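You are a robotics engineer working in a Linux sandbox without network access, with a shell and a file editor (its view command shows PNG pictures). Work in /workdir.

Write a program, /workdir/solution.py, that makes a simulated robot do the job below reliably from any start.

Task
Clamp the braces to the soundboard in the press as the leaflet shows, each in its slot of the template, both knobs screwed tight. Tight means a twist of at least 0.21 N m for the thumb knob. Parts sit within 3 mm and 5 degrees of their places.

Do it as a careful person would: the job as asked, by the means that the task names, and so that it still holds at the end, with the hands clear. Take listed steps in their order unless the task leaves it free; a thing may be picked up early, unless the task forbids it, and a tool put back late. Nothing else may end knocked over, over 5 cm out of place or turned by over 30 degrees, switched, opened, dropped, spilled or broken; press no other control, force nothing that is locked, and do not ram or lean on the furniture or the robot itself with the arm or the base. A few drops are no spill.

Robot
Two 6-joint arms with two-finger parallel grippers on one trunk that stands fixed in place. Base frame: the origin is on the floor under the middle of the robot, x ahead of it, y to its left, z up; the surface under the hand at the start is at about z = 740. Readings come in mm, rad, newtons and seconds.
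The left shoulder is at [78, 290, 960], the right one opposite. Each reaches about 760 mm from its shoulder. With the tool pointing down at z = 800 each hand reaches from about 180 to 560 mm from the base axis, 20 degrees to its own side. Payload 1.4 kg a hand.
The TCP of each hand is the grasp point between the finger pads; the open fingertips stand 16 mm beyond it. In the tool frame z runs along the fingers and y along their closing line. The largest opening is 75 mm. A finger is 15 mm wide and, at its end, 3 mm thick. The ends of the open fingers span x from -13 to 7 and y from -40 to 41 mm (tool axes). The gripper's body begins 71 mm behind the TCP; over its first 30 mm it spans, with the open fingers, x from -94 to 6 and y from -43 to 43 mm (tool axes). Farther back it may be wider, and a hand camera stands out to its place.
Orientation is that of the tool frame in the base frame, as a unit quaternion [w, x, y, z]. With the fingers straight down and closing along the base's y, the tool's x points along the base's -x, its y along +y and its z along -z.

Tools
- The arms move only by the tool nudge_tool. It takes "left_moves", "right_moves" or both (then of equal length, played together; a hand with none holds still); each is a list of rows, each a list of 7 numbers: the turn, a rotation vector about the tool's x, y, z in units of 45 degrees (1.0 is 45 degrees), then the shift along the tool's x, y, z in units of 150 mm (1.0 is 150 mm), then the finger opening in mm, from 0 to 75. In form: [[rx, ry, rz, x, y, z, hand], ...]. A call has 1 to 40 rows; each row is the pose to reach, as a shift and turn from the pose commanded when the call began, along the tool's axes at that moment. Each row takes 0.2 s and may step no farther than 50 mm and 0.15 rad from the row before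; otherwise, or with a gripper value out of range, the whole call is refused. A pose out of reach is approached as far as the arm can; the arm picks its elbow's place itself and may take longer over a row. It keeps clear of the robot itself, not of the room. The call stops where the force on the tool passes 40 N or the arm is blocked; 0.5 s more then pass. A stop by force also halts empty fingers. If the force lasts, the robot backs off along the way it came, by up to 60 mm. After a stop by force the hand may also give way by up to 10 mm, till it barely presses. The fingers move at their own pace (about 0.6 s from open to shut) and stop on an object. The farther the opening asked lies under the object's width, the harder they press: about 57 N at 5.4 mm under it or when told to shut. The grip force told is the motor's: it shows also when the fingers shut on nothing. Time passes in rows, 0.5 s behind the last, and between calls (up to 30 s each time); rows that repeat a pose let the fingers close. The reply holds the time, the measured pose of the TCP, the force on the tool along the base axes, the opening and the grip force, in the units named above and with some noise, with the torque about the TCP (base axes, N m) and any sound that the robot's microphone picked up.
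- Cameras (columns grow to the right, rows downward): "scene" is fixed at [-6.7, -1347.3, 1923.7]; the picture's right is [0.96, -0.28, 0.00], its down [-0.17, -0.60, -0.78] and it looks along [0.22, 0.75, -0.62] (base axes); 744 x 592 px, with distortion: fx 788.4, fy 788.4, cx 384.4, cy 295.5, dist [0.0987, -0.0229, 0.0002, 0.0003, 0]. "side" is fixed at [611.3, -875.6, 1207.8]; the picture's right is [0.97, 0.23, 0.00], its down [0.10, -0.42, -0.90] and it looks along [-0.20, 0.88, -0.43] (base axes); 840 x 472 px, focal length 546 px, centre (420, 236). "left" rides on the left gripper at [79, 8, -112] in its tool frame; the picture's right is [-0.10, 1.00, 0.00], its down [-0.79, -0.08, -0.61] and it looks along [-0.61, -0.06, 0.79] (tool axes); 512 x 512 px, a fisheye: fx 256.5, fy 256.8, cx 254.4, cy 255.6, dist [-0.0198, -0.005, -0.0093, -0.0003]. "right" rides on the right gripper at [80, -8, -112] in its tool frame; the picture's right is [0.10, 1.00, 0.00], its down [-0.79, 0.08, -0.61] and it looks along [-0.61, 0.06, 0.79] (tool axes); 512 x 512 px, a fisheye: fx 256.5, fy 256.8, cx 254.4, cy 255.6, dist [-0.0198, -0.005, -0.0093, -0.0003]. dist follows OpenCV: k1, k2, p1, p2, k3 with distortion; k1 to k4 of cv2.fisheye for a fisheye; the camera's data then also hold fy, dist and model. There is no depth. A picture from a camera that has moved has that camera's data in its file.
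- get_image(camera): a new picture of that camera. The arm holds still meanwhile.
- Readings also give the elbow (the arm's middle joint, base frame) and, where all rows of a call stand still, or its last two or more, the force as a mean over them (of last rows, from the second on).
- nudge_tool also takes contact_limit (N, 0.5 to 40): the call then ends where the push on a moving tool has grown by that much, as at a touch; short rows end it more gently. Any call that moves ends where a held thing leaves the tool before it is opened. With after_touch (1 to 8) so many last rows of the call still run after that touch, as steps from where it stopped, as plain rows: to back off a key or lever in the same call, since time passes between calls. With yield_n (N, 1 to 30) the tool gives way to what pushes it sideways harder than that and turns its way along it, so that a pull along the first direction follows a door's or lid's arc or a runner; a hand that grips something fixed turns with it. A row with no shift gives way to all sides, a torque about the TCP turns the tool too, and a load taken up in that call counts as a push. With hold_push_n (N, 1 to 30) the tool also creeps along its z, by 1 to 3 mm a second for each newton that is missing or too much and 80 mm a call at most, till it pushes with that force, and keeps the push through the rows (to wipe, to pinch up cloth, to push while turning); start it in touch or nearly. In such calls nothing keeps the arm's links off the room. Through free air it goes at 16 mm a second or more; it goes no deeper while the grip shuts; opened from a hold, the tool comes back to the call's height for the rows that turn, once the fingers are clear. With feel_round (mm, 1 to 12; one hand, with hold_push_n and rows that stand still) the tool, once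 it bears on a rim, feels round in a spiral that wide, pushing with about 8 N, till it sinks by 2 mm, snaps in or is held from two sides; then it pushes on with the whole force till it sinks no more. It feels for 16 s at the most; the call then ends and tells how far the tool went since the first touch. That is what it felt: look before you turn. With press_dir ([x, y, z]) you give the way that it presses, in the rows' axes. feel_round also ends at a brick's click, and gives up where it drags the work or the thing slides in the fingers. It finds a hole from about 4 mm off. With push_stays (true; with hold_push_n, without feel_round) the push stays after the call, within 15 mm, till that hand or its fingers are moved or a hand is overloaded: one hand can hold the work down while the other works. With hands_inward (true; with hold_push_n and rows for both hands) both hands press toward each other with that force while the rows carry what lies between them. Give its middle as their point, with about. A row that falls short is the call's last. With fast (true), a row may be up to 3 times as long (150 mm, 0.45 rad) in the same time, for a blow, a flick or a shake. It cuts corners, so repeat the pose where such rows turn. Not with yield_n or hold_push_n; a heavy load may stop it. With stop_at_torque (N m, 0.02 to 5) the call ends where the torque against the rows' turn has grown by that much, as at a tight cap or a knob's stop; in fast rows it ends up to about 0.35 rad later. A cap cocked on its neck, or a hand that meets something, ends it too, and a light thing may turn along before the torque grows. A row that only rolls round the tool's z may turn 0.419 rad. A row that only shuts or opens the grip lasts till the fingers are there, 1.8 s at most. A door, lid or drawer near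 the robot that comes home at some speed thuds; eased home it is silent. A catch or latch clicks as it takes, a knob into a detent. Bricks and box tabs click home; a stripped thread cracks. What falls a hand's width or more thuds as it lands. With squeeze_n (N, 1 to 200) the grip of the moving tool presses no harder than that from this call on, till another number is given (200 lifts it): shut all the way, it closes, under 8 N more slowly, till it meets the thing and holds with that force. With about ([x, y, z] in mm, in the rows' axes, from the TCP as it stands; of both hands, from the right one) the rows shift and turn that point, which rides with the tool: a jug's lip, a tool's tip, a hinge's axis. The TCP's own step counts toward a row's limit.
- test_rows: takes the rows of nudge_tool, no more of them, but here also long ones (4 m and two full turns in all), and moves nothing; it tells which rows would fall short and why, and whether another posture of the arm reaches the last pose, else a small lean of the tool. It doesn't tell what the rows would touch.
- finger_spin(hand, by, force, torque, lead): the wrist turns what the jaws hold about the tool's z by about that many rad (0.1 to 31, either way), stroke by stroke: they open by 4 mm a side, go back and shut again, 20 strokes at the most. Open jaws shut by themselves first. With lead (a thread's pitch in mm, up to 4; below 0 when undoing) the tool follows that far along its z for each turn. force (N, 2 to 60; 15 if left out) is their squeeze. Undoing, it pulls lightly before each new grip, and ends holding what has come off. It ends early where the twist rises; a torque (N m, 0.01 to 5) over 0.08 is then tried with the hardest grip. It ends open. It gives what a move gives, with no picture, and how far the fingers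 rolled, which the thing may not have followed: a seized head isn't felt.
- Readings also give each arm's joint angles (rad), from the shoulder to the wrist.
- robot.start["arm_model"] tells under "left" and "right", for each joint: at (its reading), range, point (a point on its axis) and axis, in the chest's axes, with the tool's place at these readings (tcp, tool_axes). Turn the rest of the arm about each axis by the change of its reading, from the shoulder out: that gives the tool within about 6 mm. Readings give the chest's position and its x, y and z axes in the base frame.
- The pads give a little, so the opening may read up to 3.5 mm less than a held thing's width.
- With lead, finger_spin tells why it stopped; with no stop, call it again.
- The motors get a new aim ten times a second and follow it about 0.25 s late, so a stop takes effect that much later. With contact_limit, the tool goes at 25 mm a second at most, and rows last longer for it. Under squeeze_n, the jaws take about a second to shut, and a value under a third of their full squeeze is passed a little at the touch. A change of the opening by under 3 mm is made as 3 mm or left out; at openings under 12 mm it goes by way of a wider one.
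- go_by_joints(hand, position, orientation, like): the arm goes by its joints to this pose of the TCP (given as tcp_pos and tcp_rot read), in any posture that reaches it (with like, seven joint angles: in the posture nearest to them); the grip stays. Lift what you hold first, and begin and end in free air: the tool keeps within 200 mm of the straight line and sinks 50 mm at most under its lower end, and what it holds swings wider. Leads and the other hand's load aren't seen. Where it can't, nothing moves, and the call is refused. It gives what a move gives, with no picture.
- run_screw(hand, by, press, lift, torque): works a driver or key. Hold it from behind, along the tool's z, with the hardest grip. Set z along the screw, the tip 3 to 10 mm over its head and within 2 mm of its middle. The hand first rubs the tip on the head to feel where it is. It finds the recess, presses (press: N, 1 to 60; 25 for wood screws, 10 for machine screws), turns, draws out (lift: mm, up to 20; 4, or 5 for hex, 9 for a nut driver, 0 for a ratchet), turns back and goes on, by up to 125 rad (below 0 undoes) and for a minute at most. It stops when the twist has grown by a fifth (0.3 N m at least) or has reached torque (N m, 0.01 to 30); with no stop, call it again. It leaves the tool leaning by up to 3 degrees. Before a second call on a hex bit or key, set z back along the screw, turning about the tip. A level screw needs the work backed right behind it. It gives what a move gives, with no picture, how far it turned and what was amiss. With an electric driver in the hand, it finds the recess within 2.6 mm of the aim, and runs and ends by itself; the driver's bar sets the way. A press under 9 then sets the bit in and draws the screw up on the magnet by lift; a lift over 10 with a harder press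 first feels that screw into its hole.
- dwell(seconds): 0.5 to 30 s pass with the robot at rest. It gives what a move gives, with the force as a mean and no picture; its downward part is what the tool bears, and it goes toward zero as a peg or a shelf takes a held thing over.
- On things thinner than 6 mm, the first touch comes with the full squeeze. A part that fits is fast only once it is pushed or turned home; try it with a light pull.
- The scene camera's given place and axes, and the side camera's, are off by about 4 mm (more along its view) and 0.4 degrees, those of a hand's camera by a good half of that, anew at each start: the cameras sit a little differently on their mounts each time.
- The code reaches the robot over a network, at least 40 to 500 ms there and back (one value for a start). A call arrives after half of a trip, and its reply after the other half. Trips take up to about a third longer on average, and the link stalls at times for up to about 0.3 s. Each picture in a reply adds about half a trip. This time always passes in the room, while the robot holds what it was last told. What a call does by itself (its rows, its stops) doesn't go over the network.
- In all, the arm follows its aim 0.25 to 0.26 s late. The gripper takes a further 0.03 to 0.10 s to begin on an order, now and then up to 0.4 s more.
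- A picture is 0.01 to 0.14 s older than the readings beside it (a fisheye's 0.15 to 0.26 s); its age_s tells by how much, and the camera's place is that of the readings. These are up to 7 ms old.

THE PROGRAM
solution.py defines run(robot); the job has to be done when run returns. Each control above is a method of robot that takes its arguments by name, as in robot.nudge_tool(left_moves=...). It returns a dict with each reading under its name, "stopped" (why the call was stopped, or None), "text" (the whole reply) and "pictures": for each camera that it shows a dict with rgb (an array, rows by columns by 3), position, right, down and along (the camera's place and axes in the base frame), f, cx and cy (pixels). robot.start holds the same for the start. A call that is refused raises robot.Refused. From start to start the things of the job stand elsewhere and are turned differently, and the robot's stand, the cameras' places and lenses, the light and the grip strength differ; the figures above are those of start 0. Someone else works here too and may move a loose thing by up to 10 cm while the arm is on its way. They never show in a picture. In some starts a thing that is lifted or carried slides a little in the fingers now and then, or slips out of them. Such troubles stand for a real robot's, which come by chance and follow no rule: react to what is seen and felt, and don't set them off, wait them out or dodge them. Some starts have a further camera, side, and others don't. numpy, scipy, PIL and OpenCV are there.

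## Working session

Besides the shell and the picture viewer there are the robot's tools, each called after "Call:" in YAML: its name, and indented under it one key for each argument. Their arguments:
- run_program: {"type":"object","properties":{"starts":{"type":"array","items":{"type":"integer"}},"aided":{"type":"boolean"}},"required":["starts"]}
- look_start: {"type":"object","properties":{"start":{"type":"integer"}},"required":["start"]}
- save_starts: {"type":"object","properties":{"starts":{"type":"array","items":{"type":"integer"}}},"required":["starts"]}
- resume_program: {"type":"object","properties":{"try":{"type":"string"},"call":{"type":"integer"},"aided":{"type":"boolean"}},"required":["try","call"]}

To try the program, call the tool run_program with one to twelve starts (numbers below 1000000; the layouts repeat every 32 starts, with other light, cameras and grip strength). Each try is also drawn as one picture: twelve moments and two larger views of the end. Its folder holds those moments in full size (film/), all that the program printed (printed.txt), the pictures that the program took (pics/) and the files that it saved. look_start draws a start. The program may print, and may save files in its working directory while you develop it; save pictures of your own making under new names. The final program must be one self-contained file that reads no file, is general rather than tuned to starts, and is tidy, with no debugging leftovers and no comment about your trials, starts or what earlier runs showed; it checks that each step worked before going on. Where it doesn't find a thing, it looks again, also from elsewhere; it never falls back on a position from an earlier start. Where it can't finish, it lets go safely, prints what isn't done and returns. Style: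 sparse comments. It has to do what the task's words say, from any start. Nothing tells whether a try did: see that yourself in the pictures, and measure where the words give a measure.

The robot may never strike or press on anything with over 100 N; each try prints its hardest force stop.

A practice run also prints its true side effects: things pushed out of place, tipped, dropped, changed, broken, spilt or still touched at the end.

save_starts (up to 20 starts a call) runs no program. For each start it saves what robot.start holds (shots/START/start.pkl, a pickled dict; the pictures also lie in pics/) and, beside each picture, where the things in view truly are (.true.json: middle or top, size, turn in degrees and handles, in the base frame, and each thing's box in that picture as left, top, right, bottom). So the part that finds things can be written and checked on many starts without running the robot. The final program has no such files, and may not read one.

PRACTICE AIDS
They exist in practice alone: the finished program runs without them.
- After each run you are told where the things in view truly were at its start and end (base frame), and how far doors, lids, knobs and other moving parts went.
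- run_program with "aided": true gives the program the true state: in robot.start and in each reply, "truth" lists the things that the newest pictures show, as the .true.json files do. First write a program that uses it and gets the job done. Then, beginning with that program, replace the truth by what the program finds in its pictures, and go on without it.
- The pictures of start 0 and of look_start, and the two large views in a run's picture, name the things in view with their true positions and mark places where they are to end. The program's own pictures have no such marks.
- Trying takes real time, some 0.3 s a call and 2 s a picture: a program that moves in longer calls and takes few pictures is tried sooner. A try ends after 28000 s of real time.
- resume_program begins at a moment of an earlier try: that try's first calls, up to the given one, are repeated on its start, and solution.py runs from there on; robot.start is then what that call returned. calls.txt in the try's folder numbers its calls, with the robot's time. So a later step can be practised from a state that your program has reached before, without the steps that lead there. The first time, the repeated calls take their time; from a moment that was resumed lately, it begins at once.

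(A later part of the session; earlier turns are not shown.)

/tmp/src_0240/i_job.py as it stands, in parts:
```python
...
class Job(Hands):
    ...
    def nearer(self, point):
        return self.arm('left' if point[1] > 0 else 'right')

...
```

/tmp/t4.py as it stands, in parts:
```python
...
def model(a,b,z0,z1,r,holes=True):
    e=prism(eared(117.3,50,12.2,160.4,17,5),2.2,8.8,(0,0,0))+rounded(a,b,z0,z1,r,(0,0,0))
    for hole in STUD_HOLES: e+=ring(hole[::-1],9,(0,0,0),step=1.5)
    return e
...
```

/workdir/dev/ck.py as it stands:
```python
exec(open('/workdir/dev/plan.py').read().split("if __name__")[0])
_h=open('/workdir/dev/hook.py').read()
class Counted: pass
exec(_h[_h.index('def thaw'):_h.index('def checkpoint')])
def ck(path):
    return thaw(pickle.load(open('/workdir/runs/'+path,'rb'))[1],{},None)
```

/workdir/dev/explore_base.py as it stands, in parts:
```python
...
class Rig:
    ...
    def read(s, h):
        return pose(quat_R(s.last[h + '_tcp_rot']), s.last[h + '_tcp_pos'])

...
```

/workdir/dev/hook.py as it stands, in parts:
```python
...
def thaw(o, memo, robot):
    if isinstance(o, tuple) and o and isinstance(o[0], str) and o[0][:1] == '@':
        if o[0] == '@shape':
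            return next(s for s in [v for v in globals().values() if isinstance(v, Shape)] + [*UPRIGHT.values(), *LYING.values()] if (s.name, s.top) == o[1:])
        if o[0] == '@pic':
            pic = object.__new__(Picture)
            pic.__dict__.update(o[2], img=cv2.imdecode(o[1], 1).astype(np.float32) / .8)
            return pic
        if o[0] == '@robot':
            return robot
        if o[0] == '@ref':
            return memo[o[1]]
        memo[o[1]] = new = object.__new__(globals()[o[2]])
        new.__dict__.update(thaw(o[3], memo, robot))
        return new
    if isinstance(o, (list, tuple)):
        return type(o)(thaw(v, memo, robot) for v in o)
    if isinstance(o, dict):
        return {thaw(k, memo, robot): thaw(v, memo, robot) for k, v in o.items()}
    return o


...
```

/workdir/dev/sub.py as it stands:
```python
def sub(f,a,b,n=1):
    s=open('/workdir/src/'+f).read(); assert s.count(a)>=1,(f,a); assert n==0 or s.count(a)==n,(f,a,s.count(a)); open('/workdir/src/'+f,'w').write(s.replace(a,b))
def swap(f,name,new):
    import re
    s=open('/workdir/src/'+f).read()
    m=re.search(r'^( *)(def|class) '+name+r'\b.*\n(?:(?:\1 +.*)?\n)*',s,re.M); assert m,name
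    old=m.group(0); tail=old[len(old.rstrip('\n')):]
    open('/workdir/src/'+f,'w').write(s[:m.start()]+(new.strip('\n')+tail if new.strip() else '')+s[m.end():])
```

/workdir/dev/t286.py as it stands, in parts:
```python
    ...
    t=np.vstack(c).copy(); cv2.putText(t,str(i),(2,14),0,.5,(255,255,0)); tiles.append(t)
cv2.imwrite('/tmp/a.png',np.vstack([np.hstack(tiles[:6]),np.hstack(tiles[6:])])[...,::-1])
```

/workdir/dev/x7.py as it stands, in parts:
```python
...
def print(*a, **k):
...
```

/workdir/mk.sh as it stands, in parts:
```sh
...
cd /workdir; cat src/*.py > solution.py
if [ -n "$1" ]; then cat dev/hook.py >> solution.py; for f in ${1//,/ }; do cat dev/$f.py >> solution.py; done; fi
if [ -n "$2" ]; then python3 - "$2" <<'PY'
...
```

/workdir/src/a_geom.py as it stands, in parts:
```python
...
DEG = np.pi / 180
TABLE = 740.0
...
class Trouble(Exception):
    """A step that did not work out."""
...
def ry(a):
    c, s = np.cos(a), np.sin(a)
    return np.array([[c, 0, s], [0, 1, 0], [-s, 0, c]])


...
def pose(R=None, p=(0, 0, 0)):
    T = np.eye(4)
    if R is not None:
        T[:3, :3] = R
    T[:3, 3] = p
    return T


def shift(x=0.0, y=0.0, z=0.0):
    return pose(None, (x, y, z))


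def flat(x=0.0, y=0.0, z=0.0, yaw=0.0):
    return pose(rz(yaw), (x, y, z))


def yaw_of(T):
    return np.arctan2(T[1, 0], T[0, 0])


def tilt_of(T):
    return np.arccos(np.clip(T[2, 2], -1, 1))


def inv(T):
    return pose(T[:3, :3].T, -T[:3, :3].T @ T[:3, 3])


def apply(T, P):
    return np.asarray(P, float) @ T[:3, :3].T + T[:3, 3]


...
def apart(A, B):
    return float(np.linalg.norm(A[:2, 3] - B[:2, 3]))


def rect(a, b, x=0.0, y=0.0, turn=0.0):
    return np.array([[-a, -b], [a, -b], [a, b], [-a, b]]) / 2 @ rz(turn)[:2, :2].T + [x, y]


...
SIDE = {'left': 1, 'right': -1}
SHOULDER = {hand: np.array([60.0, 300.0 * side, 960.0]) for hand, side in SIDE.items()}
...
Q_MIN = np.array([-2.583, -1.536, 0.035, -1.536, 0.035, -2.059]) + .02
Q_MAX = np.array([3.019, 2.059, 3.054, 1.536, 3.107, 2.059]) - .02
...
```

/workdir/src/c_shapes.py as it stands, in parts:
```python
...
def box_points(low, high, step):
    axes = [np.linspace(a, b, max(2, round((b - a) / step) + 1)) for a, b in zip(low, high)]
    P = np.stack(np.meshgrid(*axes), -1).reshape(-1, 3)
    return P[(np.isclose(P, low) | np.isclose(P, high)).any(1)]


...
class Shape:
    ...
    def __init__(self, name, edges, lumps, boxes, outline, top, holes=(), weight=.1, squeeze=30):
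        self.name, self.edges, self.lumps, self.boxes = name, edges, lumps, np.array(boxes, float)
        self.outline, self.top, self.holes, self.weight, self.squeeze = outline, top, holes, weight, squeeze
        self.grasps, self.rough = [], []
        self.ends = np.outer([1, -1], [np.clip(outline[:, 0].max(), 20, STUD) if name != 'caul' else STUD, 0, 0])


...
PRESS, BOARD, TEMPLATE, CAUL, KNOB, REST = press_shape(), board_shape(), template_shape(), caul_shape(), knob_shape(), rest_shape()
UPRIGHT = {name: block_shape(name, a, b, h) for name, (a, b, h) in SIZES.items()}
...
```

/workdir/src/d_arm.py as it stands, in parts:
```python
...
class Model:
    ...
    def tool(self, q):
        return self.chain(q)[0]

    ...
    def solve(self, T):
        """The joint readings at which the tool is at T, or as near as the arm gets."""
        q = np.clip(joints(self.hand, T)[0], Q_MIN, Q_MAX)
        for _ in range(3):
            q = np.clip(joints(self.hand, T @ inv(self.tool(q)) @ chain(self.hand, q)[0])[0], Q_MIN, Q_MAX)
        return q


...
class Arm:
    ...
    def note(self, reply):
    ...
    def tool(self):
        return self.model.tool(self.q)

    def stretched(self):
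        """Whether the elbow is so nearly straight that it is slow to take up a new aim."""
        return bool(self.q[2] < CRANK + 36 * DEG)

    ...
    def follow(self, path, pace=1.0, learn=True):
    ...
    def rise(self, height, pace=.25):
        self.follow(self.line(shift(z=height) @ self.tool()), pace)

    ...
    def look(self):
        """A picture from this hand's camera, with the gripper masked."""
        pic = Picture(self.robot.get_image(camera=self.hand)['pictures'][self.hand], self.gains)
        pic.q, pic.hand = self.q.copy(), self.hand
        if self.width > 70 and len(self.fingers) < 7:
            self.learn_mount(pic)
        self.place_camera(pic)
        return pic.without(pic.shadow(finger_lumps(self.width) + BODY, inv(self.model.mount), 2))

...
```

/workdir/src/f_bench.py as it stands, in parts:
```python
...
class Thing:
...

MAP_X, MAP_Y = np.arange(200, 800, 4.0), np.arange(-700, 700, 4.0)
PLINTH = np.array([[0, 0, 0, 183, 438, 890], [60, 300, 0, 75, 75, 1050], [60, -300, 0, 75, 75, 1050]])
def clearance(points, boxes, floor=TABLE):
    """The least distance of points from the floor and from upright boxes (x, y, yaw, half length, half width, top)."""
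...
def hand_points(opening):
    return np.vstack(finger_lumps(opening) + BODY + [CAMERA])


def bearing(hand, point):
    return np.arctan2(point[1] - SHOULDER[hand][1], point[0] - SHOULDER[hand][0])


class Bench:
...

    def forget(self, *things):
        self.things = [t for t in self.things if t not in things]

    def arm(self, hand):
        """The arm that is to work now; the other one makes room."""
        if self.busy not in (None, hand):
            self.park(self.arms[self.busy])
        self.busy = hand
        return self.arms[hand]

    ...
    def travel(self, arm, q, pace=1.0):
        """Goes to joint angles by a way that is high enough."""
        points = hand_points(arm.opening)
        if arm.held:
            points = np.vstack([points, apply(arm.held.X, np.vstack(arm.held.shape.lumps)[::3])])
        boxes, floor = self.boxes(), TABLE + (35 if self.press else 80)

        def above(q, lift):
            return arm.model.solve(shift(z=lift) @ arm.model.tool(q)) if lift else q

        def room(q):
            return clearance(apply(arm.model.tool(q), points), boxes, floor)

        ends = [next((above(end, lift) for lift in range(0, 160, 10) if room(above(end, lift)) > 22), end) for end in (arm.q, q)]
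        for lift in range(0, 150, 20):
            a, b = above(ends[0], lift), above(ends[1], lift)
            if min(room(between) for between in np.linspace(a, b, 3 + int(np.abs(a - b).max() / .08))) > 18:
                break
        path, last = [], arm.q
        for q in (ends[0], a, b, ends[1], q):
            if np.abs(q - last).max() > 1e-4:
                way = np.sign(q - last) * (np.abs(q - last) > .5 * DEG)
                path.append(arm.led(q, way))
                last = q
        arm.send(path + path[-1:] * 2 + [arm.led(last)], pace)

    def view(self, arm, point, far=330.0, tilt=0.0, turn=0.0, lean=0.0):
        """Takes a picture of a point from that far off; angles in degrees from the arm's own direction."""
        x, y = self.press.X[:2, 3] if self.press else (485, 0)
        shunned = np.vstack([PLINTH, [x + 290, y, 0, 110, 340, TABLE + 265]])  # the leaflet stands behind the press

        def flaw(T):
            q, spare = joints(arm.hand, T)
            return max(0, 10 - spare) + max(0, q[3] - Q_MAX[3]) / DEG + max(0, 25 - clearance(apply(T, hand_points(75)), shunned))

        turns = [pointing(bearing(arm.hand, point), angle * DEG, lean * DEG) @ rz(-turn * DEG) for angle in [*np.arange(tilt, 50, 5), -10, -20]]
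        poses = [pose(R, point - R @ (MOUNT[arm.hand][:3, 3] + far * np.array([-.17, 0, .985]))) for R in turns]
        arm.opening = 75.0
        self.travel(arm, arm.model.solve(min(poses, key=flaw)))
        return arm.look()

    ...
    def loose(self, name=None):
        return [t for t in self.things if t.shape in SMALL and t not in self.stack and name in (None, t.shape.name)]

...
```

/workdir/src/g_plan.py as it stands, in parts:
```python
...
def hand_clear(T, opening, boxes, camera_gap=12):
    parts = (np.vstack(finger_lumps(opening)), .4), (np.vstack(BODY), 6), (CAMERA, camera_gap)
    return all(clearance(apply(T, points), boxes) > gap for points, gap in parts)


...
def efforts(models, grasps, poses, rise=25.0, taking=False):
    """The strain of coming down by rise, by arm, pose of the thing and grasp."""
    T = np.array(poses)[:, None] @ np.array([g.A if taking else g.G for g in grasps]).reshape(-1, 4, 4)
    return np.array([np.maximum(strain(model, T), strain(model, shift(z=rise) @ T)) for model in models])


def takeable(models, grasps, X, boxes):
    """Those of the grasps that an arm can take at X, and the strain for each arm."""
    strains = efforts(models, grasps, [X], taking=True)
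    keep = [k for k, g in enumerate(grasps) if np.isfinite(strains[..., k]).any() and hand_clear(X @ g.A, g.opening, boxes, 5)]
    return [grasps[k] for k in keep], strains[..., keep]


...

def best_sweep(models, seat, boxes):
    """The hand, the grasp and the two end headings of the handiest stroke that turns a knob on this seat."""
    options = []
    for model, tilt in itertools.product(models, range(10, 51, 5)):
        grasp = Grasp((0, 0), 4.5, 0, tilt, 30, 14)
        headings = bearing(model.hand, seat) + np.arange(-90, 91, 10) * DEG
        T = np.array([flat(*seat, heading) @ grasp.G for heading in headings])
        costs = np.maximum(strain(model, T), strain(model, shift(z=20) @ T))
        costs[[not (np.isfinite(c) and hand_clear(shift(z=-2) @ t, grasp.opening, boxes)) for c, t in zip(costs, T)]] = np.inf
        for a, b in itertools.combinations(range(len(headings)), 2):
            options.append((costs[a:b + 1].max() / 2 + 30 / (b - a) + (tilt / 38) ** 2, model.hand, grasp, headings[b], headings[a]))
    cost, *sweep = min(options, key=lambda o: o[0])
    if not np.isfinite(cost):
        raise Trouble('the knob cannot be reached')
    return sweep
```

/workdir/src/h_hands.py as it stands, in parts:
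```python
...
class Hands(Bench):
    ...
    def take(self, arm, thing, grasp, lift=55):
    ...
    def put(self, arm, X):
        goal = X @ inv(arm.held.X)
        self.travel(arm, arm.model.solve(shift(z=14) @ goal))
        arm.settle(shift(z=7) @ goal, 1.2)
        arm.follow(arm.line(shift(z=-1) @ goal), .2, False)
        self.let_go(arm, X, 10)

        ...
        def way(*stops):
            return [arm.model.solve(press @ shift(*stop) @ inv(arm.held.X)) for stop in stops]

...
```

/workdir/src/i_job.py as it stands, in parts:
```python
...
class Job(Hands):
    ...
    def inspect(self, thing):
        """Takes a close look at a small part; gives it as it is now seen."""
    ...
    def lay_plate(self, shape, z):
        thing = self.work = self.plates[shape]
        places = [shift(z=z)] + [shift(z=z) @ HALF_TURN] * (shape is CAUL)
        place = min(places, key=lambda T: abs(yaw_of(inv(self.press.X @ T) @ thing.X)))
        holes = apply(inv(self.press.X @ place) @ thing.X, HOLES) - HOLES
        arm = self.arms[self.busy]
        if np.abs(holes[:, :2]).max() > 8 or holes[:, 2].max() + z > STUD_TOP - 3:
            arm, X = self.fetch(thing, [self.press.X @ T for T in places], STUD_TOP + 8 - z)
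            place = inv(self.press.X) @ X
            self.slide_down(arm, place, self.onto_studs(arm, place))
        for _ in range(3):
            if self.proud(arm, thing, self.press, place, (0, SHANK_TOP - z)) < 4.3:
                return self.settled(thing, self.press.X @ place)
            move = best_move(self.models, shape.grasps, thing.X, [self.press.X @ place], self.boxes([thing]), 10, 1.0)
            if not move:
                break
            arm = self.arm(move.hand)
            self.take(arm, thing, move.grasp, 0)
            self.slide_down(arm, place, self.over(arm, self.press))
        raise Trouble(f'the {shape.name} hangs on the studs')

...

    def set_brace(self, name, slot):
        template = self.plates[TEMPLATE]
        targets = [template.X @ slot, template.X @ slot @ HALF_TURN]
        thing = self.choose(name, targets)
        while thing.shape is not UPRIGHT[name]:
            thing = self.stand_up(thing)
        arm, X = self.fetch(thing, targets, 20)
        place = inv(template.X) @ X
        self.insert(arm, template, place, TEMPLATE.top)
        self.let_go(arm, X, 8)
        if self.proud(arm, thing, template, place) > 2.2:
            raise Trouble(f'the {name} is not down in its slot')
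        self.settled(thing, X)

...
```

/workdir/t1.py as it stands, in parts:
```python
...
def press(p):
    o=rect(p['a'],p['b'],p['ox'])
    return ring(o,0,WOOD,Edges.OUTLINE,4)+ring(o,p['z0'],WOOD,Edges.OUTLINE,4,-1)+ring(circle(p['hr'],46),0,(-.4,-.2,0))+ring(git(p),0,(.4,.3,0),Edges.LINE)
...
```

```bash
cd /workdir; cp -r src old/src_ctx15a; cat dev/sub.py; sed -n 120,194p src/a_geom.py; python3 - <<'E'
exec(open('dev/sub.py').read())
sub('c_shapes.py',"""        self.grasps, self.rough = [], []
""","""        self.grasps, self.rough = [], []
        self.points = np.vstack([box_points((x - a, y - b, 0), (x + a, y + b, z), 18) for x, y, a, b, z in boxes])
""")
sub('d_arm.py','''        """A picture from this hand's camera, with the gripper masked."""
''','''        """A picture from this hand's camera, with the gripper masked."""
        for _ in range(6 * self.stretched()):
            q = self.q
            self.note(self.robot.dwell(seconds=.5))
            if np.abs(self.q - q).max() < .2 * DEG:
                break
''')
sub('f_bench.py','''    def forget(self''','''    def leaflet(self):
        """Boxes round all that the leaflet behind the press may take up: its upper and its lower half."""
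        x, y = self.press.X[:2, 3] if self.press else (485, 0)
        return np.array([[x + 290, y, 0, 110, 340, TABLE + 265], [x + 225, y, 0, 110, 300, TABLE + 130]])

    def forget(self''')
sub('f_bench.py','''        points = hand_points(arm.opening)
        if arm.held:
            points = np.vstack([points, apply(arm.held.X, np.vstack(arm.held.shape.lumps)[::3])])
        boxes, floor = self.boxes(), TABLE + (35 if self.press else 80)
''','''        points, boxes, floor = hand_points(arm.opening), self.boxes(), TABLE + (35 if self.press else 80)
        if arm.held:
            points = np.vstack([points, apply(arm.held.X, arm.held.shape.points)])
        if arm.held and arm.held.shape is CAUL:
            boxes = np.vstack([boxes, self.leaflet()])
''')
sub('f_bench.py','for lift in range(0, 150, 20):','for lift in range(0, 290 if arm.held else 150, 20):')
sub('f_bench.py','''        x, y = self.press.X[:2, 3] if self.press else (485, 0)
        shunned = np.vstack([PLINTH, [x + 290, y, 0, 110, 340, TABLE + 265]])  # the leaflet stands behind the press
''','''        shunned = np.vstack([PLINTH, self.leaflet()[0]])
''')
sub('g_plan.py','''def best_sweep(''','''def best_stroke(model, caul, part, fixed, loose):
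    """The grasp and the poses by which the caul's long edge best sweeps a far part nearer, and where the part then lies."""
    grasps, taking = takeable([model], [g for g in CAUL.grasps if g.tilt >= 25], caul.X, np.vstack([fixed, loose]))
    nose_down = pose(ry(2.5 * DEG)) @ shift(-160) @ flat(yaw=np.pi * (SIDE[model.hand] * caul.X[1, 0] > 0))
    points, shoulder, options = apply(part.X, part.shape.points), shift(*SHOULDER[model.hand]), []
    for side, skew, nose, radius in itertools.product((1, -1), range(-20, 61, 10), (75, 100), (150, 250, 400)):
        frame = flat(*part.X[:2, 3], TABLE, bearing(model.hand, part.X[:3, 3]) + side * skew * DEG)
        pivot = frame @ shift(-radius, side * ((side * apply(inv(frame), points)[:, 1]).min() - 15))
        swings = [pivot @ flat(yaw=side * way / radius) @ inv(pivot) for way in range(0, 200, 15)]
        poses = [swing @ pivot @ shift(radius + nose, -side * 50) @ nose_down for swing in swings]
        ends = [swing @ part.X for swing in swings[:1] + swings[:-1]]
        swept = [np.vstack([apply(X, CAUL.points), apply(swing, points)]) for X, swing in zip(poses, swings)]
        bumps = [np.inf if clearance(P, fixed, 0) < 8 else 0 if clearance(P, loose, 0) > 8 else 6 if k else np.inf for k, P in enumerate(swept)]
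        costs = np.maximum.accumulate(efforts([model], grasps, poses)[0] / 2 + np.c_[bumps]) + taking[0] / 2 + [g.cost / 2 for g in grasps]
        costs += [[max(0, apart(X, shoulder) - 610) / 6 if apart(X, shoulder) < apart(part.X, shoulder) - 25 else np.inf] for X in ends]
        options += [(cost, grasps[g], poses[:k + 1], ends[k]) for (k, g), cost in np.ndenumerate(costs) if np.isfinite(cost)]
    for _, grasp, poses, end in sorted(options, key=lambda o: o[0]):
        if all(hand_clear(X @ grasp.G, grasp.span, fixed, 5) for X in poses):
            return grasp, poses, end
    raise Trouble(f'the {part.shape.name} cannot be reached')


def best_sweep(''')
E
cat > dev/rakeplan.py <<'E'
exec(open('/workdir/dev/st.py').read())
import time
b=ck(sys.argv[1]); rng=np.random.default_rng(1)
caul=b.plates[CAUL]; model=b.arms['right'].model
print('press',b.press.X[:2,3],[ (t.shape.name[:4],t.X[:2,3].round()) for t in b.loose()])
far=max(b.loose('cross brace'),key=lambda t:apart(t.X,shift(*SHOULDER['right']))); b.forget(far)
n=0
while n<int(sys.argv[2]):
    a=rng.uniform(0,2*np.pi); d=rng.uniform(55,100)
    X=shift(d*np.cos(a),d*np.sin(a))@far.X@flat(yaw=rng.uniform(-.1,.1)*(n%2==0)+rng.uniform(0,3.14)*(n%2))
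    part=Thing(UPRIGHT['cross brace'],X); r=apart(X,shift(*SHOULDER['right']))
    if r<680: continue
    n+=1; t=time.time()
    others=b.loose(); fixed=np.vstack([b.boxes(others+[caul]),b.leaflet()]); loose=np.vstack([o.boxes() for o in others])
    tag=f'{X[:2,3].round()} r {r:.0f} off {((yaw_of(X)-bearing("right",X[:3,3]))/DEG+90)%180-90:.0f}'
    try:
        g,poses,end=best_stroke(model,caul,part,fixed,loose)
        q0,q1=[model.solve(P@g.G)/DEG for P in (poses[0],poses[-1])]
        print(tag,'->',end[:2,3].round(),f'r {apart(end,shift(*SHOULDER["right"])):.0f} tilt {g.tilt} x {apply(g.G,(2,0,14))[0]:.0f} n {len(poses)}',q0.round(),q1.round(),f'loose {min(clearance(apply(P,CAUL.points),loose,0) for P in poses):.0f} {time.time()-t:.1f}s')
    except Trouble as e: print(tag,'NONE')
E
./mk.sh; ls runs/052_start286/ck*; python3 dev/rakeplan.py 052_start286/ck_6.pkl 12
```

```text
def sub(f,a,b,n=1):
    s=open('/workdir/src/'+f).read(); assert s.count(a)>=1,(f,a); assert n==0 or s.count(a)==n,(f,a,s.count(a)); open('/workdir/src/'+f,'w').write(s.replace(a,b))
def swap(f,name,new):
    import re
    s=open('/workdir/src/'+f).read()
    m=re.search(r'^( *)(def|class) '+name+r'\b.*\n(?:(?:\1 +.*)?\n)*',s,re.M); assert m,name
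    old=m.group(0); tail=old[len(old.rstrip('\n')):]
    open('/workdir/src/'+f,'w').write(s[:m.start()]+(new.strip('\n')+tail if new.strip() else '')+s[m.end():])

def lifted(poly, z):
    return np.c_[poly, np.full(len(poly), z)]


def resample(poly, step, gap=0.0):
    """Points along a closed polygon with their tangents, kept a gap away from its corners."""
    d = np.roll(poly, -1, 0) - poly
    seg = np.linalg.norm(d, axis=1)
    a, tan, seg = poly[seg > 1e-6], unit(d[seg > 1e-6]), seg[seg > 1e-6]
    ends = np.r_[0, np.cumsum(seg)]
    n = max(1, round(ends[-1] / step))
    s = (np.arange(n) + .5) * ends[-1] / n
    sharp = ends[:-1][(tan * np.roll(tan, 1, 0)).sum(1) < .8]
    if gap and len(sharp):
        s = s[np.abs(s[:, None] - np.r_[sharp, sharp + ends[-1]]).min(1) > gap]
    i = np.searchsorted(ends, s) - 1
    return a[i] + tan[i] * (s - ends[i])[:, None], tan[i]


# Arm kinematics

SIDE = {'left': 1, 'right': -1}
SHOULDER = {hand: np.array([60.0, 300.0 * side, 960.0]) for hand, side in SIDE.items()}
UPPER, FORE, WRIST = 264.0, float(np.hypot(245, 60)), 74.0
CRANK = float(np.arctan2(60, 245))
TOOL = np.array([44.0, 0.0, 166.3])
Q_MIN = np.array([-2.583, -1.536, 0.035, -1.536, 0.035, -2.059]) + .02
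Q_MAX = np.array([3.019, 2.059, 3.054, 1.536, 3.107, 2.059]) - .02
Q_MIN[2] = CRANK + .2
DOWN = np.diag([-1.0, 1.0, -1.0])


def chain(hand, q):
    """Tool pose, joint points and joint axes for six joint angles."""
    s = SIDE[hand]
    R = rz(-s * q[0])
    p0 = SHOULDER[hand]
    p1 = p0 + R[:, 0] * 20
    y = R[:, 1]
    R = R @ ry(q[1])
    p2 = p1 + R[:, 2] * UPPER
    R = R @ ry(q[2] - np.pi / 2)
    p3 = p2 + R @ [245, 0, 60]
    R = R @ ry(q[3] - np.pi / 2)
    p4 = p3 - R[:, 2] * WRIST
    roll = s * R[:, 0]
    R = R @ rx(s * (q[4] - np.pi / 2))
    spin = s * R[:, 2]
    R = R @ rz(s * q[5]) @ DOWN
    return pose(R, p4 + R @ TOOL), np.array([p0, p1, p2, p3, p4, p4]), np.array([-s * UP, y, y, y, roll, spin])


def joints(hand, T):
    """Joint angles for tool poses (any leading axes), and the mm of stretch that the arm has left."""
    s = SIDE[hand]
    R = T[..., :3, :3]
    w = T[..., :3, 3] - R @ TOOL - SHOULDER[hand]
    a = np.arctan2(w[..., 1], w[..., 0])
    c, n = np.cos(a)[..., None], np.sin(a)[..., None]
    out, across = c * R[..., 0, :] + n * R[..., 1, :], c * R[..., 1, :] - n * R[..., 0, :]
    pitch = np.arctan2(-out[..., 2], -R[..., 2, 2])
    roll = np.arcsin(np.clip(across[..., 2], -1, 1))
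    spin = np.arctan2(-across[..., 0], across[..., 1])
    u = np.hypot(w[..., 0], w[..., 1]) - 20 + WRIST * np.sin(pitch)
    v = w[..., 2] + WRIST * np.cos(pitch)
    d = np.hypot(u, v)
    bend = np.arccos(np.clip((d * d - UPPER ** 2 - FORE ** 2) / (2 * UPPER * FORE), -1, np.cos(.2)))
    lift = np.arctan2(u, v) - np.arctan2(FORE * np.sin(bend), UPPER + FORE * np.cos(bend))
    q = [-s * a, lift, bend + CRANK, pitch + np.pi - lift - bend - CRANK, np.pi / 2 + s * roll, s * spin]
    return np.stack(q, -1), UPPER + FORE - d


def screws(points, axes):
    return np.vstack([axes.T, np.cross(points, axes).T])
2071 solution.py
runs/052_start286/ck_1.pkl
runs/052_start286/ck_2.pkl
runs/052_start286/ck_3.pkl
runs/052_start286/ck_4.pkl
runs/052_start286/ck_5.pkl
runs/052_start286/ck_6.pkl
press [529.74 -14.97] [('fan ', array([ 284., -524.])), ('fan ', array([ 430., -535.])), ('fan ', array([ 677., -359.])), ('tail', array([ 278., -295.])), ('cros', array([ 740., -485.])), ('knob', array([619., 185.])), ('knob', array([461., 510.]))]
[ 789. -430.] r 741 off -20 NONE
[ 741. -552.] r 726 off -10 -> [ 705. -422.] r 657 tilt 50 x -45 n 11 [-37.  72.  46.  18.  64. -26.] [-31.  64.  61.  18.  55. -40.] loose 61 0.6s
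[ 825. -506.] r 793 off -11 -> [ 808. -387.] r 753 tilt 50 x -70 n 10 [-27.  72.  45.  14.  74. -15.] [-22.  70.  50.  16.  64. -26.] loose 46 0.6s
[ 793. -401.] r 740 off 2 NONE
[ 817. -465.] r 775 off -15 -> [ 797. -392.] r 743 tilt 50 x -70 n 7 [-25.  67.  57.   8.  73. -15.] [-24.  75.  40.  24.  60. -31.] loose 58 0.6s
[ 782. -551.] r 764 off -52 -> [ 763. -416.] r 712 tilt 50 x -45 n 11 [-29.  64.  64.   2.  82.  -6.] [-27.  72.  45.  21.  60. -31.] loose 81 0.6s
[ 795. -411.] r 744 off -16 NONE
[ 773. -400.] r 720 off -4 NONE
[ 798. -559.] r 782 off -3 -> [ 779. -396.] r 725 tilt 50 x -70 n 13 [-31.  68.  54.   9.  74. -14.] [-24.  65.  60.  13.  61. -29.] loose 45 0.6s
[ 732. -430.] r 685 off -66 NONE
[ 775. -543.] r 755 off -11 -> [ 741. -413.] r 690 tilt 50 x -70 n 11 [-32.  62.  67.   3.  73. -15.] [-30.  73.  42.  31.  52. -44.] loose 63 0.6s
[ 774. -577.] r 766 off 81 -> [ 749. -428.] r 701 tilt 50 x -45 n 12 [-32.  65.  62.   3.  82.  -6.] [-29.  75.  39.  26.  58. -34.] loose 85 0.6s
```

```bash
cd /workdir; cat > dev/matview.py <<'E'
exec(open('/workdir/dev/st.py').read())
out=[]
for p in sys.argv[1:]:
    b=ck(p); im=np.dstack([b.mat*120]*3).astype(np.uint8)
    im=cv2.resize(im,None,fx=2,fy=2,interpolation=0)
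    for B in np.vstack([b.boxes(),b.leaflet()]):
        P=rect(2*B[3],2*B[4],B[0],B[1],B[2]); cv2.polylines(im,[np.round((P-[200,-700])/2).astype(np.int32)],True,(0,255,255),1)
    im=im[::-1].copy(); cv2.putText(im,p[:13],(2,12),0,.45,(0,0,255)); out.append(im)
cv2.imwrite('/tmp/a.png',np.hstack(out))
E
python3 dev/matview.py 052_start286/ck_6.pkl 049_start217/ck_5.pkl 049_start236/ck_5.pkl 052_start272/ck_5.pkl 048_start203/ck_5.pkl
```

```text
(no output)
```

View /tmp/a.png

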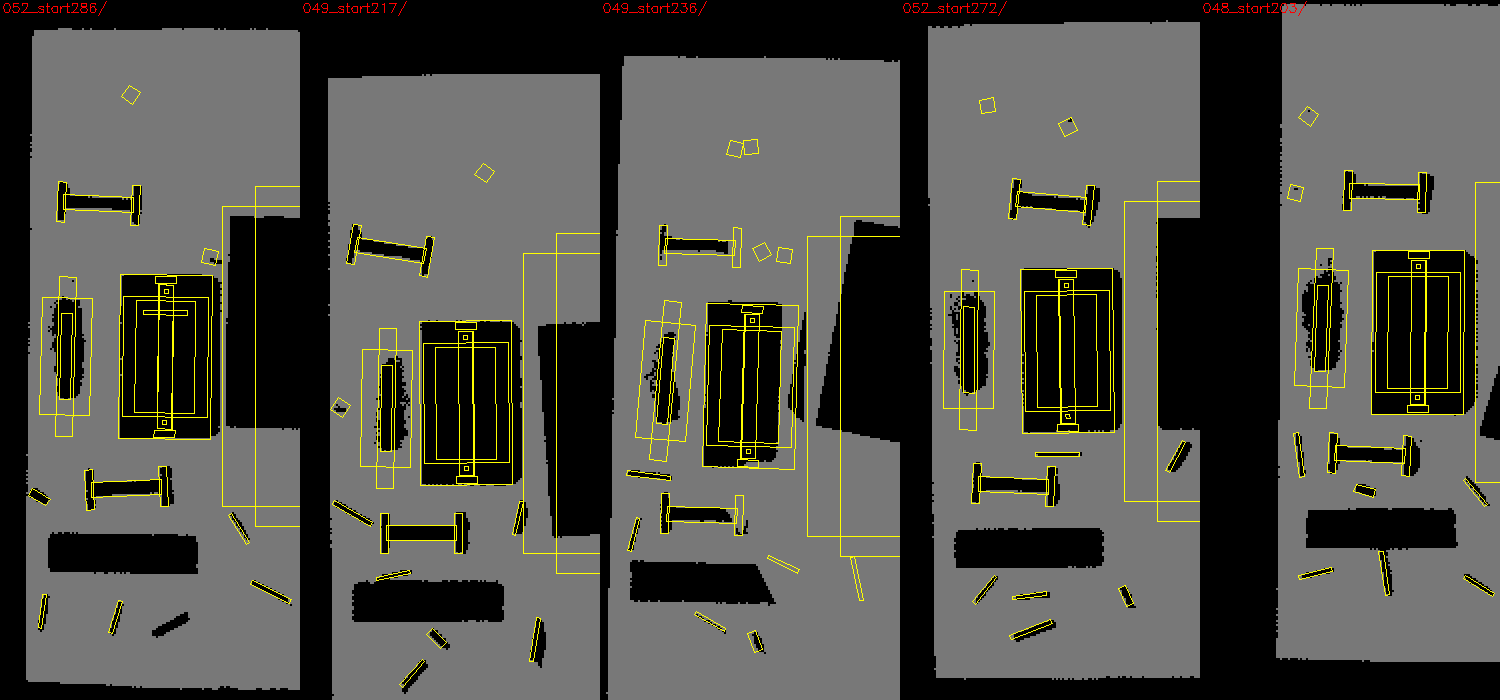

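```bash
cd /workdir; python3 - <<'E'
exec(open('dev/sub.py').read())
swap('f_bench.py','leaflet','''
    def leaflet(self):
        """Boxes round the upper and the lower half of the leaflet, which leans back behind the press."""
        x, y = self.press.X[:2, 3] if self.press else (485, 0)
        free = MAP_Y[self.mat[:, np.abs(MAP_X - x - 215).argmin()]] - y
        right, left = free[free < -90].max(initial=-305), free[free > 90].min(initial=305)
        return np.array([[x + ahead, y + (left + right) / 2, 0, 110, (left - right) / 2 + 35, TABLE + top] for ahead, top in ((290, 265), (225, 130))])
''')
sub('f_bench.py','np.arange(200, 800, 4.0)','np.arange(200, 900, 4.0)')
sub('g_plan.py','(75, 100), (150, 250, 400))','(70, 100), (160, 280, 700))')
sub('g_plan.py','range(0, 200, 15)','range(0, 260, 15)')
s=open('dev/hook.py').read()
if 'MAP_X' not in s:
    s=s.replace("""        new.__dict__.update(thaw(o[3], memo, robot))
""","""        new.__dict__.update(thaw(o[3], memo, robot))
        if 'mat' in new.__dict__:
            new.mat = np.pad(new.mat, ((0, 0), (0, len(MAP_X) - new.mat.shape[1])), mode='edge')
""")
    open('dev/hook.py','w').write(s)
E
./mk.sh; for c in 052_start286/ck_6.pkl 049_start217/ck_5.pkl 049_start236/ck_5.pkl; do python3 dev/rakeplan.py $c 10; done
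```

```text
2073 solution.py
press [529.74 -14.97] [('fan ', array([ 284., -524.])), ('fan ', array([ 430., -535.])), ('fan ', array([ 677., -359.])), ('tail', array([ 278., -295.])), ('cros', array([ 740., -485.])), ('knob', array([619., 185.])), ('knob', array([461., 510.]))]
[ 789. -430.] r 741 off -20 -> [ 662. -232.] r 606 tilt 50 x -20 n 18 [-22.  70.  51.  11.  74. -14.] [-15.  73.  41.  40.  47. -57.] loose -3 0.9s
[ 741. -552.] r 726 off -10 -> [ 560. -701.] r 642 tilt 50 x 0 n 18 [-11.  63.  65.   1.  96.   7.] [-21.  65.  59.  18. 125.  41.] loose 10 0.9s
[ 825. -506.] r 793 off -11 -> [ 804. -344.] r 745 tilt 50 x -70 n 13 [-23.  62.  67.   1.  84.  -4.] [-20.  71.  48.  20.  60. -30.] loose 12 0.9s
[ 793. -401.] r 740 off 2 -> [ 726. -252.] r 668 tilt 50 x -20 n 13 [-19.  68.  55.   8.  75. -13.] [-13.  70.  48.  25.  54. -40.] loose -3 0.9s
[ 817. -465.] r 775 off -15 -> [ 773. -338.] r 714 tilt 50 x -70 n 11 [-25.  66.  59.   7.  73. -15.] [-23.  74.  41.  28.  55. -39.] loose 16 0.8s
[ 782. -551.] r 764 off -52 -> [ 735. -347.] r 677 tilt 50 x -45 n 16 [-29.  63.  66.   1.  82.  -6.] [-24.  70.  49.  24.  55. -39.] loose 20 0.7s
[ 795. -411.] r 744 off -16 -> [ 690. -233.] r 633 tilt 50 x -45 n 16 [-22.  64.  63.   5.  73. -15.] [-16.  70.  47.  34.  49. -53.] loose -3 0.7s
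[ 773. -400.] r 720 off -4 -> [ 663. -259.] r 605 tilt 50 x -45 n 14 [-24.  67.  55.  13.  64. -26.] [-20.  74.  39.  46.  46. -63.] loose -3 0.7s
[ 798. -559.] r 782 off -3 -> [ 774. -355.] r 716 tilt 50 x -70 n 16 [-26.  60.  72.  -2.  84.  -4.] [-23.  69.  50.  23.  56. -38.] loose 13 0.7s
[ 732. -430.] r 685 off -66 -> [ 664. -248.] r 606 tilt 40 x 0 n 15 [-22.  61.  63.  15.  83.  -8.] [-12.  61.  63.  24.  65. -36.] loose -3 0.7s
press [ 531.76 -107.56] [('cros', array([ 304., -328.])), ('cros', array([ 669., -580.])), ('fan ', array([ 385., -452.])), ('fan ', array([ 424., -648.])), ('tail', array([ 472., -578.])), ('fan ', array([ 634., -337.])), ('knob', array([ 280., -116.])), ('knob', array([568., 353.]))]
[ 717. -526.] r 695 off -84 -> [ 704. -482.] r 669 tilt 50 x -20 n 5 [-37.  72.  47.  20.  62. -27.] [-35.  72.  45.  26.  56. -37.] loose 18 0.6s
[ 669. -648.] r 701 off -73 -> [ 500. -711.] r 602 tilt 50 x 0 n 14 [-16.  66.  58.  10. 107.  17.] [-23.  66.  58.  26. 128.  47.] loose 27 0.8s
[ 754. -601.] r 756 off -75 -> [ 731. -482.] r 695 tilt 50 x -70 n 10 [-40.  64.  63.   8.  70. -18.] [-38.  70.  48.  27.  54. -40.] loose 32 0.8s
[ 721. -497.] r 690 off -62 NONE
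[ 745. -561.] r 733 off -79 -> [ 728. -484.] r 692 tilt 50 x -70 n 7 [-33.  57.  77.  -2.  80.  -8.] [-36.  71.  47.  24.  57. -35.] loose 9 0.7s
[ 711. -646.] r 737 off 64 -> [ 497. -750.] r 628 tilt 50 x -20 n 18 [-17.  63.  66.   3.  98.   8.] [-25.  66.  56.  26. 127.  45.] loose 20 0.9s
[ 724. -507.] r 695 off -80 NONE
[ 726. -654.] r 755 off 14 -> [ 506. -734.] r 622 tilt 50 x -70 n 18 [-14.  61.  69.   5. 107.  17.] [-19.  74.  38.  48. 134.  64.] loose 37 0.9s
[ 703. -638.] r 727 off -75 -> [ 490. -742.] r 616 tilt 50 x -20 n 18 [-16.  60.  71.   1.  98.   8.] [-24.  64.  61.  23. 127.  45.] loose 14 0.9s
[ 702. -673.] r 743 off 18 -> [ 478. -743.] r 609 tilt 50 x -45 n 18 [-17.  64.  63.   7. 107.  17.] [-23.  72.  43.  44. 133.  62.] loose 17 0.9s
press [499.8  -73.67] [('fan ', array([ 419., -544.])), ('fan ', array([ 267., -371.])), ('tail', array([ 509., -584.])), ('fan ', array([ 566., -430.])), ('cros', array([ 296., -253.])), ('cros', array([ 713., -459.])), ('knob', array([469., 401.])), ('knob', array([523., 196.])), ('knob', array([568., 188.])), ('knob', array([501., 405.]))]
[ 761. -404.] r 709 off -73 -> [ 627. -546.] r 617 tilt 50 x -45 n 15 [ -3.  50.  93.  -9.  78. -10.] [  0.  72.  44.  37. 130.  53.] loose 24 0.9s
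[ 713. -527.] r 691 off -63 -> [ 629. -568.] r 629 tilt 50 x -45 n 8 [ -1.  53.  85.  -3. 109.  19.] [  0.  72.  43.  40. 132.  57.] loose 18 1.0s
[ 798. -480.] r 759 off -64 -> [ 625. -597.] r 638 tilt 50 x -70 n 16 [  4.  62.  66.   7. 108.  19.] [ -0.  74.  39.  45. 133.  60.] loose 10 1.0s
[ 765. -375.] r 709 off -51 -> [ 666. -261.] r 607 tilt 50 x -45 n 12 [-24.  67.  56.  17.  62. -28.] [-20.  72.  43.  44.  46. -60.] loose -3 0.9s
[ 789. -440.] r 742 off -68 -> [ 621. -564.] r 620 tilt 50 x -45 n 16 [  6.  64.  63.   8. 108.  19.] [  1.  70.  47.  39. 132.  57.] loose 13 0.9s
[ 754. -525.] r 730 off 75 -> [ 570. -625.] r 605 tilt 50 x -20 n 16 [ -1.  68.  56.  12. 108.  18.] [ -8.  70.  49.  37. 131.  55.] loose -3 0.9s
[ 768. -385.] r 713 off -69 -> [ 621. -533.] r 608 tilt 50 x -45 n 16 [ -2.  46. 101. -13.  77. -11.] [  4.  75.  37.  48. 134.  63.] loose 31 0.8s
[ 745. -374.] r 689 off -58 -> [ 658. -269.] r 599 tilt 50 x -20 n 11 [-23.  67.  56.  16.  62. -28.] [-18.  68.  53.  35.  48. -54.] loose -3 0.8s
[ 770. -533.] r 748 off -56 -> [ 682. -343.] r 624 tilt 50 x -70 n 16 [-32.  67.  57.  11.  71. -17.] [-26.  73.  40.  42.  47. -56.] loose 16 0.9s
[ 747. -517.] r 721 off 54 -> [ 659. -362.] r 602 tilt 50 x -70 n 14 [-33.  69.  53.  18.  63. -27.] [-28.  75.  38.  50.  45. -65.] loose 8 0.9s
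```

```bash
cd /workdir; python3 - <<'E'
exec(open('dev/sub.py').read())
swap('g_plan.py','best_stroke','''
def best_stroke(model, caul, part, boxes, fixed, middle):
    """The grasp and the poses by which the caul's long edge best sweeps a far part nearer, and where the part then lies."""
    def way_left(X):
        far = [apart(T, shift(*SHOULDER[model.hand])) for T in (X, part.X)]
        return max(0, far[0] - 610) if far[0] < far[1] - 15 and abs(X[1, 3] - middle) < 570 else np.inf

    grasps, taking = takeable([model], [g for g in CAUL.grasps if g.tilt >= 25], caul.X, boxes)
    nose_down = pose(ry(2.5 * DEG)) @ shift(-160) @ flat(yaw=np.pi * (SIDE[model.hand] * caul.X[1, 0] > 0))
    points, options = apply(part.X, part.shape.points), []
    for side, skew, nose, radius in itertools.product((1, -1), range(-20, 61, 10), (70, 100), (160, 280, 700)):
        frame = flat(*part.X[:2, 3], TABLE, bearing(model.hand, part.X[:3, 3]) + side * skew * DEG)
        pivot = frame @ shift(-radius, side * ((side * apply(inv(frame), points)[:, 1]).min() - 15))
        swings = [pivot @ flat(yaw=side * way / radius) @ inv(pivot) for way in range(0, 260, 15)]
        poses = [swing @ pivot @ shift(radius + nose, -side * 50) @ nose_down for swing in swings]
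        ends = [swing @ part.X for swing in swings[:1] + swings[:-1]]
        swept = [np.vstack([apply(X, CAUL.points), apply(swing, points)]) for X, swing in zip(poses, swings)]
        bumps = [np.inf if clearance(P, fixed if k else np.vstack([fixed, boxes]), 0) < 8 else 6 * (clearance(P, boxes, 0) < 8) for k, P in enumerate(swept)]
        costs = np.maximum.accumulate(efforts([model], grasps, poses)[0] + np.c_[bumps]) + taking[0] + [g.cost for g in grasps]
        options += [(cost + way_left(ends[k]) / 3, grasps[g], poses[:k + 1], ends[k]) for (k, g), cost in np.ndenumerate(costs) if np.isfinite(cost)]
    for cost, grasp, poses, end in sorted(options, key=lambda o: o[0]):
        if np.isfinite(cost) and all(hand_clear(X @ grasp.G, grasp.span, fixed, 5) for X in poses):
            return grasp, poses, end
    raise Trouble(f'the {part.shape.name} cannot be reached')
''')
sub('g_plan.py','else 6 * (clearance','else 12 * (clearance')
sub('i_job.py','''    def set_brace(self''','''    def rake(self, thing):
        """Sweeps a far brace nearer with the caul; gives it as it is then seen."""
        arm, caul = self.nearer(thing.X[:3, 3]), self.plates[CAUL]
        fixed = np.vstack([self.boxes([caul, *self.loose()]), self.leaflet()])
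        grasp, poses, end = best_stroke(arm.model, caul, thing, self.boxes([caul, thing]), fixed, self.press.X[1, 3])
        self.work = caul
        self.take(arm, caul, grasp)
        self.travel(arm, arm.model.solve(shift(z=25) @ poses[0] @ inv(caul.X)))
        for part in (poses[:1], poses[1:]):
            arm.follow([arm.model.solve(shift(z=-2) @ X @ inv(caul.X)) for X in part], .25, False)
        thing.X = end
        arm.rise(40)
        self.put(arm, caul.origin)
        return self.inspect(thing)

    def set_brace(self''')
sub('i_job.py','''        while thing.shape is not UPRIGHT[name]:
''','''        for _ in range(3):
            if not takeable(self.models, thing.shape.grasps + thing.shape.rough, thing.X, self.boxes([thing]))[0]:
                thing = self.rake(thing)
        while thing.shape is not UPRIGHT[name]:
''')
s=open('dev/rakeplan.py').read()
s=s.replace("best_stroke(model,caul,part,fixed,loose)","best_stroke(model,caul,part,b.boxes([caul]),fixed,b.press.X[1,3])")
s=s.replace("    except Trouble","""        arm=b.arms['right']; held=Thing(CAUL,inv(g.G)); held.grasp=g; arm.held=held; arm.opening=22.; b.forget(caul)
        for qa,qb in ((model.solve(shift(z=55)@caul.X@g.G),model.solve(shift(z=25)@poses[0]@g.G)),(model.solve(shift(z=40)@poses[-1]@g.G),model.solve(shift(z=14)@caul.X@g.G))):
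            arm.q=qa; got=[]; arm.send=lambda path,pace: got.extend(path); b.travel(arm,qb)
            P=[qa]+got; way=np.vstack([np.linspace(u,v,12) for u,v in zip(P,P[1:])])
            Ts=[model.tool(np.clip(q,Q_MIN,Q_MAX)) for q in way]
            print('      top',round(max(T[2,3] for T in Ts)-TABLE),'elbow',round(way[:,2].min()/DEG),'clear',round(min(clearance(apply(T@held.X,CAUL.points),np.vstack([b.boxes(),b.leaflet()]),0) for T in Ts)),'tilt',round(max(tilt_of(T@held.X) for T in Ts)/DEG),end='')
        print(); b.things.append(caul)
    except Trouble""")
open('dev/rakeplan.py','w').write(s)
E
./mk.sh; for c in 052_start286/ck_6.pkl 049_start217/ck_5.pkl ; do python3 dev/rakeplan.py $c 8; done
```

```text
2094 solution.py
press [529.74 -14.97] [('fan ', array([ 284., -524.])), ('fan ', array([ 430., -535.])), ('fan ', array([ 677., -359.])), ('tail', array([ 278., -295.])), ('cros', array([ 740., -485.])), ('knob', array([619., 185.])), ('knob', array([461., 510.]))]
[ 789. -430.] r 741 off -20 -> [ 662. -232.] r 606 tilt 50 x -20 n 18 [-22.  70.  51.  11.  74. -14.] [-15.  73.  41.  40.  47. -57.] loose -3 1.0s
      top 364 elbow 23 clear 51 tilt 4      top 392 elbow 24 clear 6 tilt 4
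[ 741. -552.] r 726 off -10 -> [ 666. -345.] r 608 tilt 50 x -20 n 17 [-32.  65.  61.   6.  74. -14.] [-25.  67.  54.  31.  49. -53.] loose 0 1.1s
      top 350 elbow 23 clear 48 tilt 4      top 365 elbow 23 clear 26 tilt 4
[ 825. -506.] r 793 off -11 -> [ 804. -344.] r 745 tilt 50 x -70 n 13 [-23.  62.  67.   1.  84.  -4.] [-20.  71.  48.  20.  60. -30.] loose 12 1.0s
      top 380 elbow 23 clear 63 tilt 5      top 382 elbow 23 clear 34 tilt 5
[ 793. -401.] r 740 off 2 -> [ 726. -252.] r 668 tilt 50 x -20 n 13 [-19.  68.  55.   8.  75. -13.] [-13.  70.  48.  25.  54. -40.] loose -3 0.9s
      top 365 elbow 23 clear 46 tilt 4      top 397 elbow 23 clear 31 tilt 5
[ 817. -465.] r 775 off -15 -> [ 773. -338.] r 714 tilt 50 x -70 n 11 [-25.  66.  59.   7.  73. -15.] [-23.  74.  41.  28.  55. -39.] loose 16 0.9s
      top 366 elbow 23 clear 58 tilt 5      top 383 elbow 23 clear 34 tilt 5
[ 782. -551.] r 764 off -52 -> [ 735. -347.] r 677 tilt 50 x -45 n 16 [-29.  63.  66.   1.  82.  -6.] [-24.  70.  49.  24.  55. -39.] loose 20 1.0s
      top 366 elbow 23 clear 61 tilt 5      top 370 elbow 23 clear 35 tilt 5
[ 795. -411.] r 744 off -16 -> [ 690. -233.] r 633 tilt 50 x -45 n 16 [-22.  64.  63.   5.  73. -15.] [-16.  70.  47.  34.  49. -53.] loose -3 1.1s
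      top 367 elbow 23 clear 61 tilt 5      top 396 elbow 23 clear 8 tilt 5
[ 773. -400.] r 720 off -4 -> [ 663. -259.] r 605 tilt 50 x -45 n 14 [-24.  67.  55.  13.  64. -26.] [-20.  74.  39.  46.  46. -63.] loose -3 1.2s
      top 366 elbow 23 clear 49 tilt 5      top 377 elbow 24 clear 22 tilt 4
press [ 531.76 -107.56] [('cros', array([ 304., -328.])), ('cros', array([ 669., -580.])), ('fan ', array([ 385., -452.])), ('fan ', array([ 424., -648.])), ('tail', array([ 472., -578.])), ('fan ', array([ 634., -337.])), ('knob', array([ 280., -116.])), ('knob', array([568., 353.]))]
[ 717. -526.] r 695 off -84 -> [ 704. -482.] r 669 tilt 50 x -20 n 5 [-37.  72.  47.  20.  62. -27.] [-35.  72.  45.  26.  56. -37.] loose 18 0.8s
      top 395 elbow 24 clear 34 tilt 6      top 390 elbow 24 clear 10 tilt 5
[ 669. -648.] r 701 off -73 -> [ 631. -517.] r 611 tilt 50 x -70 n 11 [-49.  68.  54.  17.  62. -28.] [-45.  72.  43.  40.  47. -56.] loose 24 1.2s
      top 403 elbow 24 clear 34 tilt 17      top 397 elbow 24 clear 12 tilt 16
[ 754. -601.] r 756 off -75 -> [ 731. -482.] r 695 tilt 50 x -70 n 10 [-40.  64.  63.   8.  70. -18.] [-38.  70.  48.  27.  54. -40.] loose 32 1.0s
      top 403 elbow 23 clear 34 tilt 17      top 397 elbow 24 clear 12 tilt 16
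[ 721. -497.] r 690 off -62 NONE
[ 745. -561.] r 733 off -79 -> [ 728. -484.] r 692 tilt 50 x -70 n 7 [-33.  57.  77.  -2.  80.  -8.] [-36.  71.  47.  24.  57. -35.] loose 9 0.9s
      top 403 elbow 23 clear 34 tilt 17      top 397 elbow 24 clear 12 tilt 16
[ 711. -646.] r 737 off 64 -> [ 683. -483.] r 649 tilt 50 x -70 n 13 [-43.  65.  60.   9.  71. -17.] [-39.  70.  48.  31.  51. -46.] loose 28 1.1s
      top 403 elbow 23 clear 34 tilt 17      top 397 elbow 24 clear 12 tilt 16
[ 724. -507.] r 695 off -80 -> [ 714. -478.] r 678 tilt 50 x -45 n 4 [-35.  73.  44.  22.  62. -27.] [-34.  74.  42.  26.  57. -34.] loose 24 0.8s
      top 399 elbow 24 clear 34 tilt 11      top 394 elbow 24 clear 11 tilt 10
[ 726. -654.] r 755 off 14 -> [ 705. -464.] r 665 tilt 50 x -45 n 15 [-40.  65.  60.   8.  73. -15.] [-35.  72.  44.  35.  50. -49.] loose 16 1.2s
      top 399 elbow 24 clear 34 tilt 11      top 394 elbow 24 clear 11 tilt 10
```

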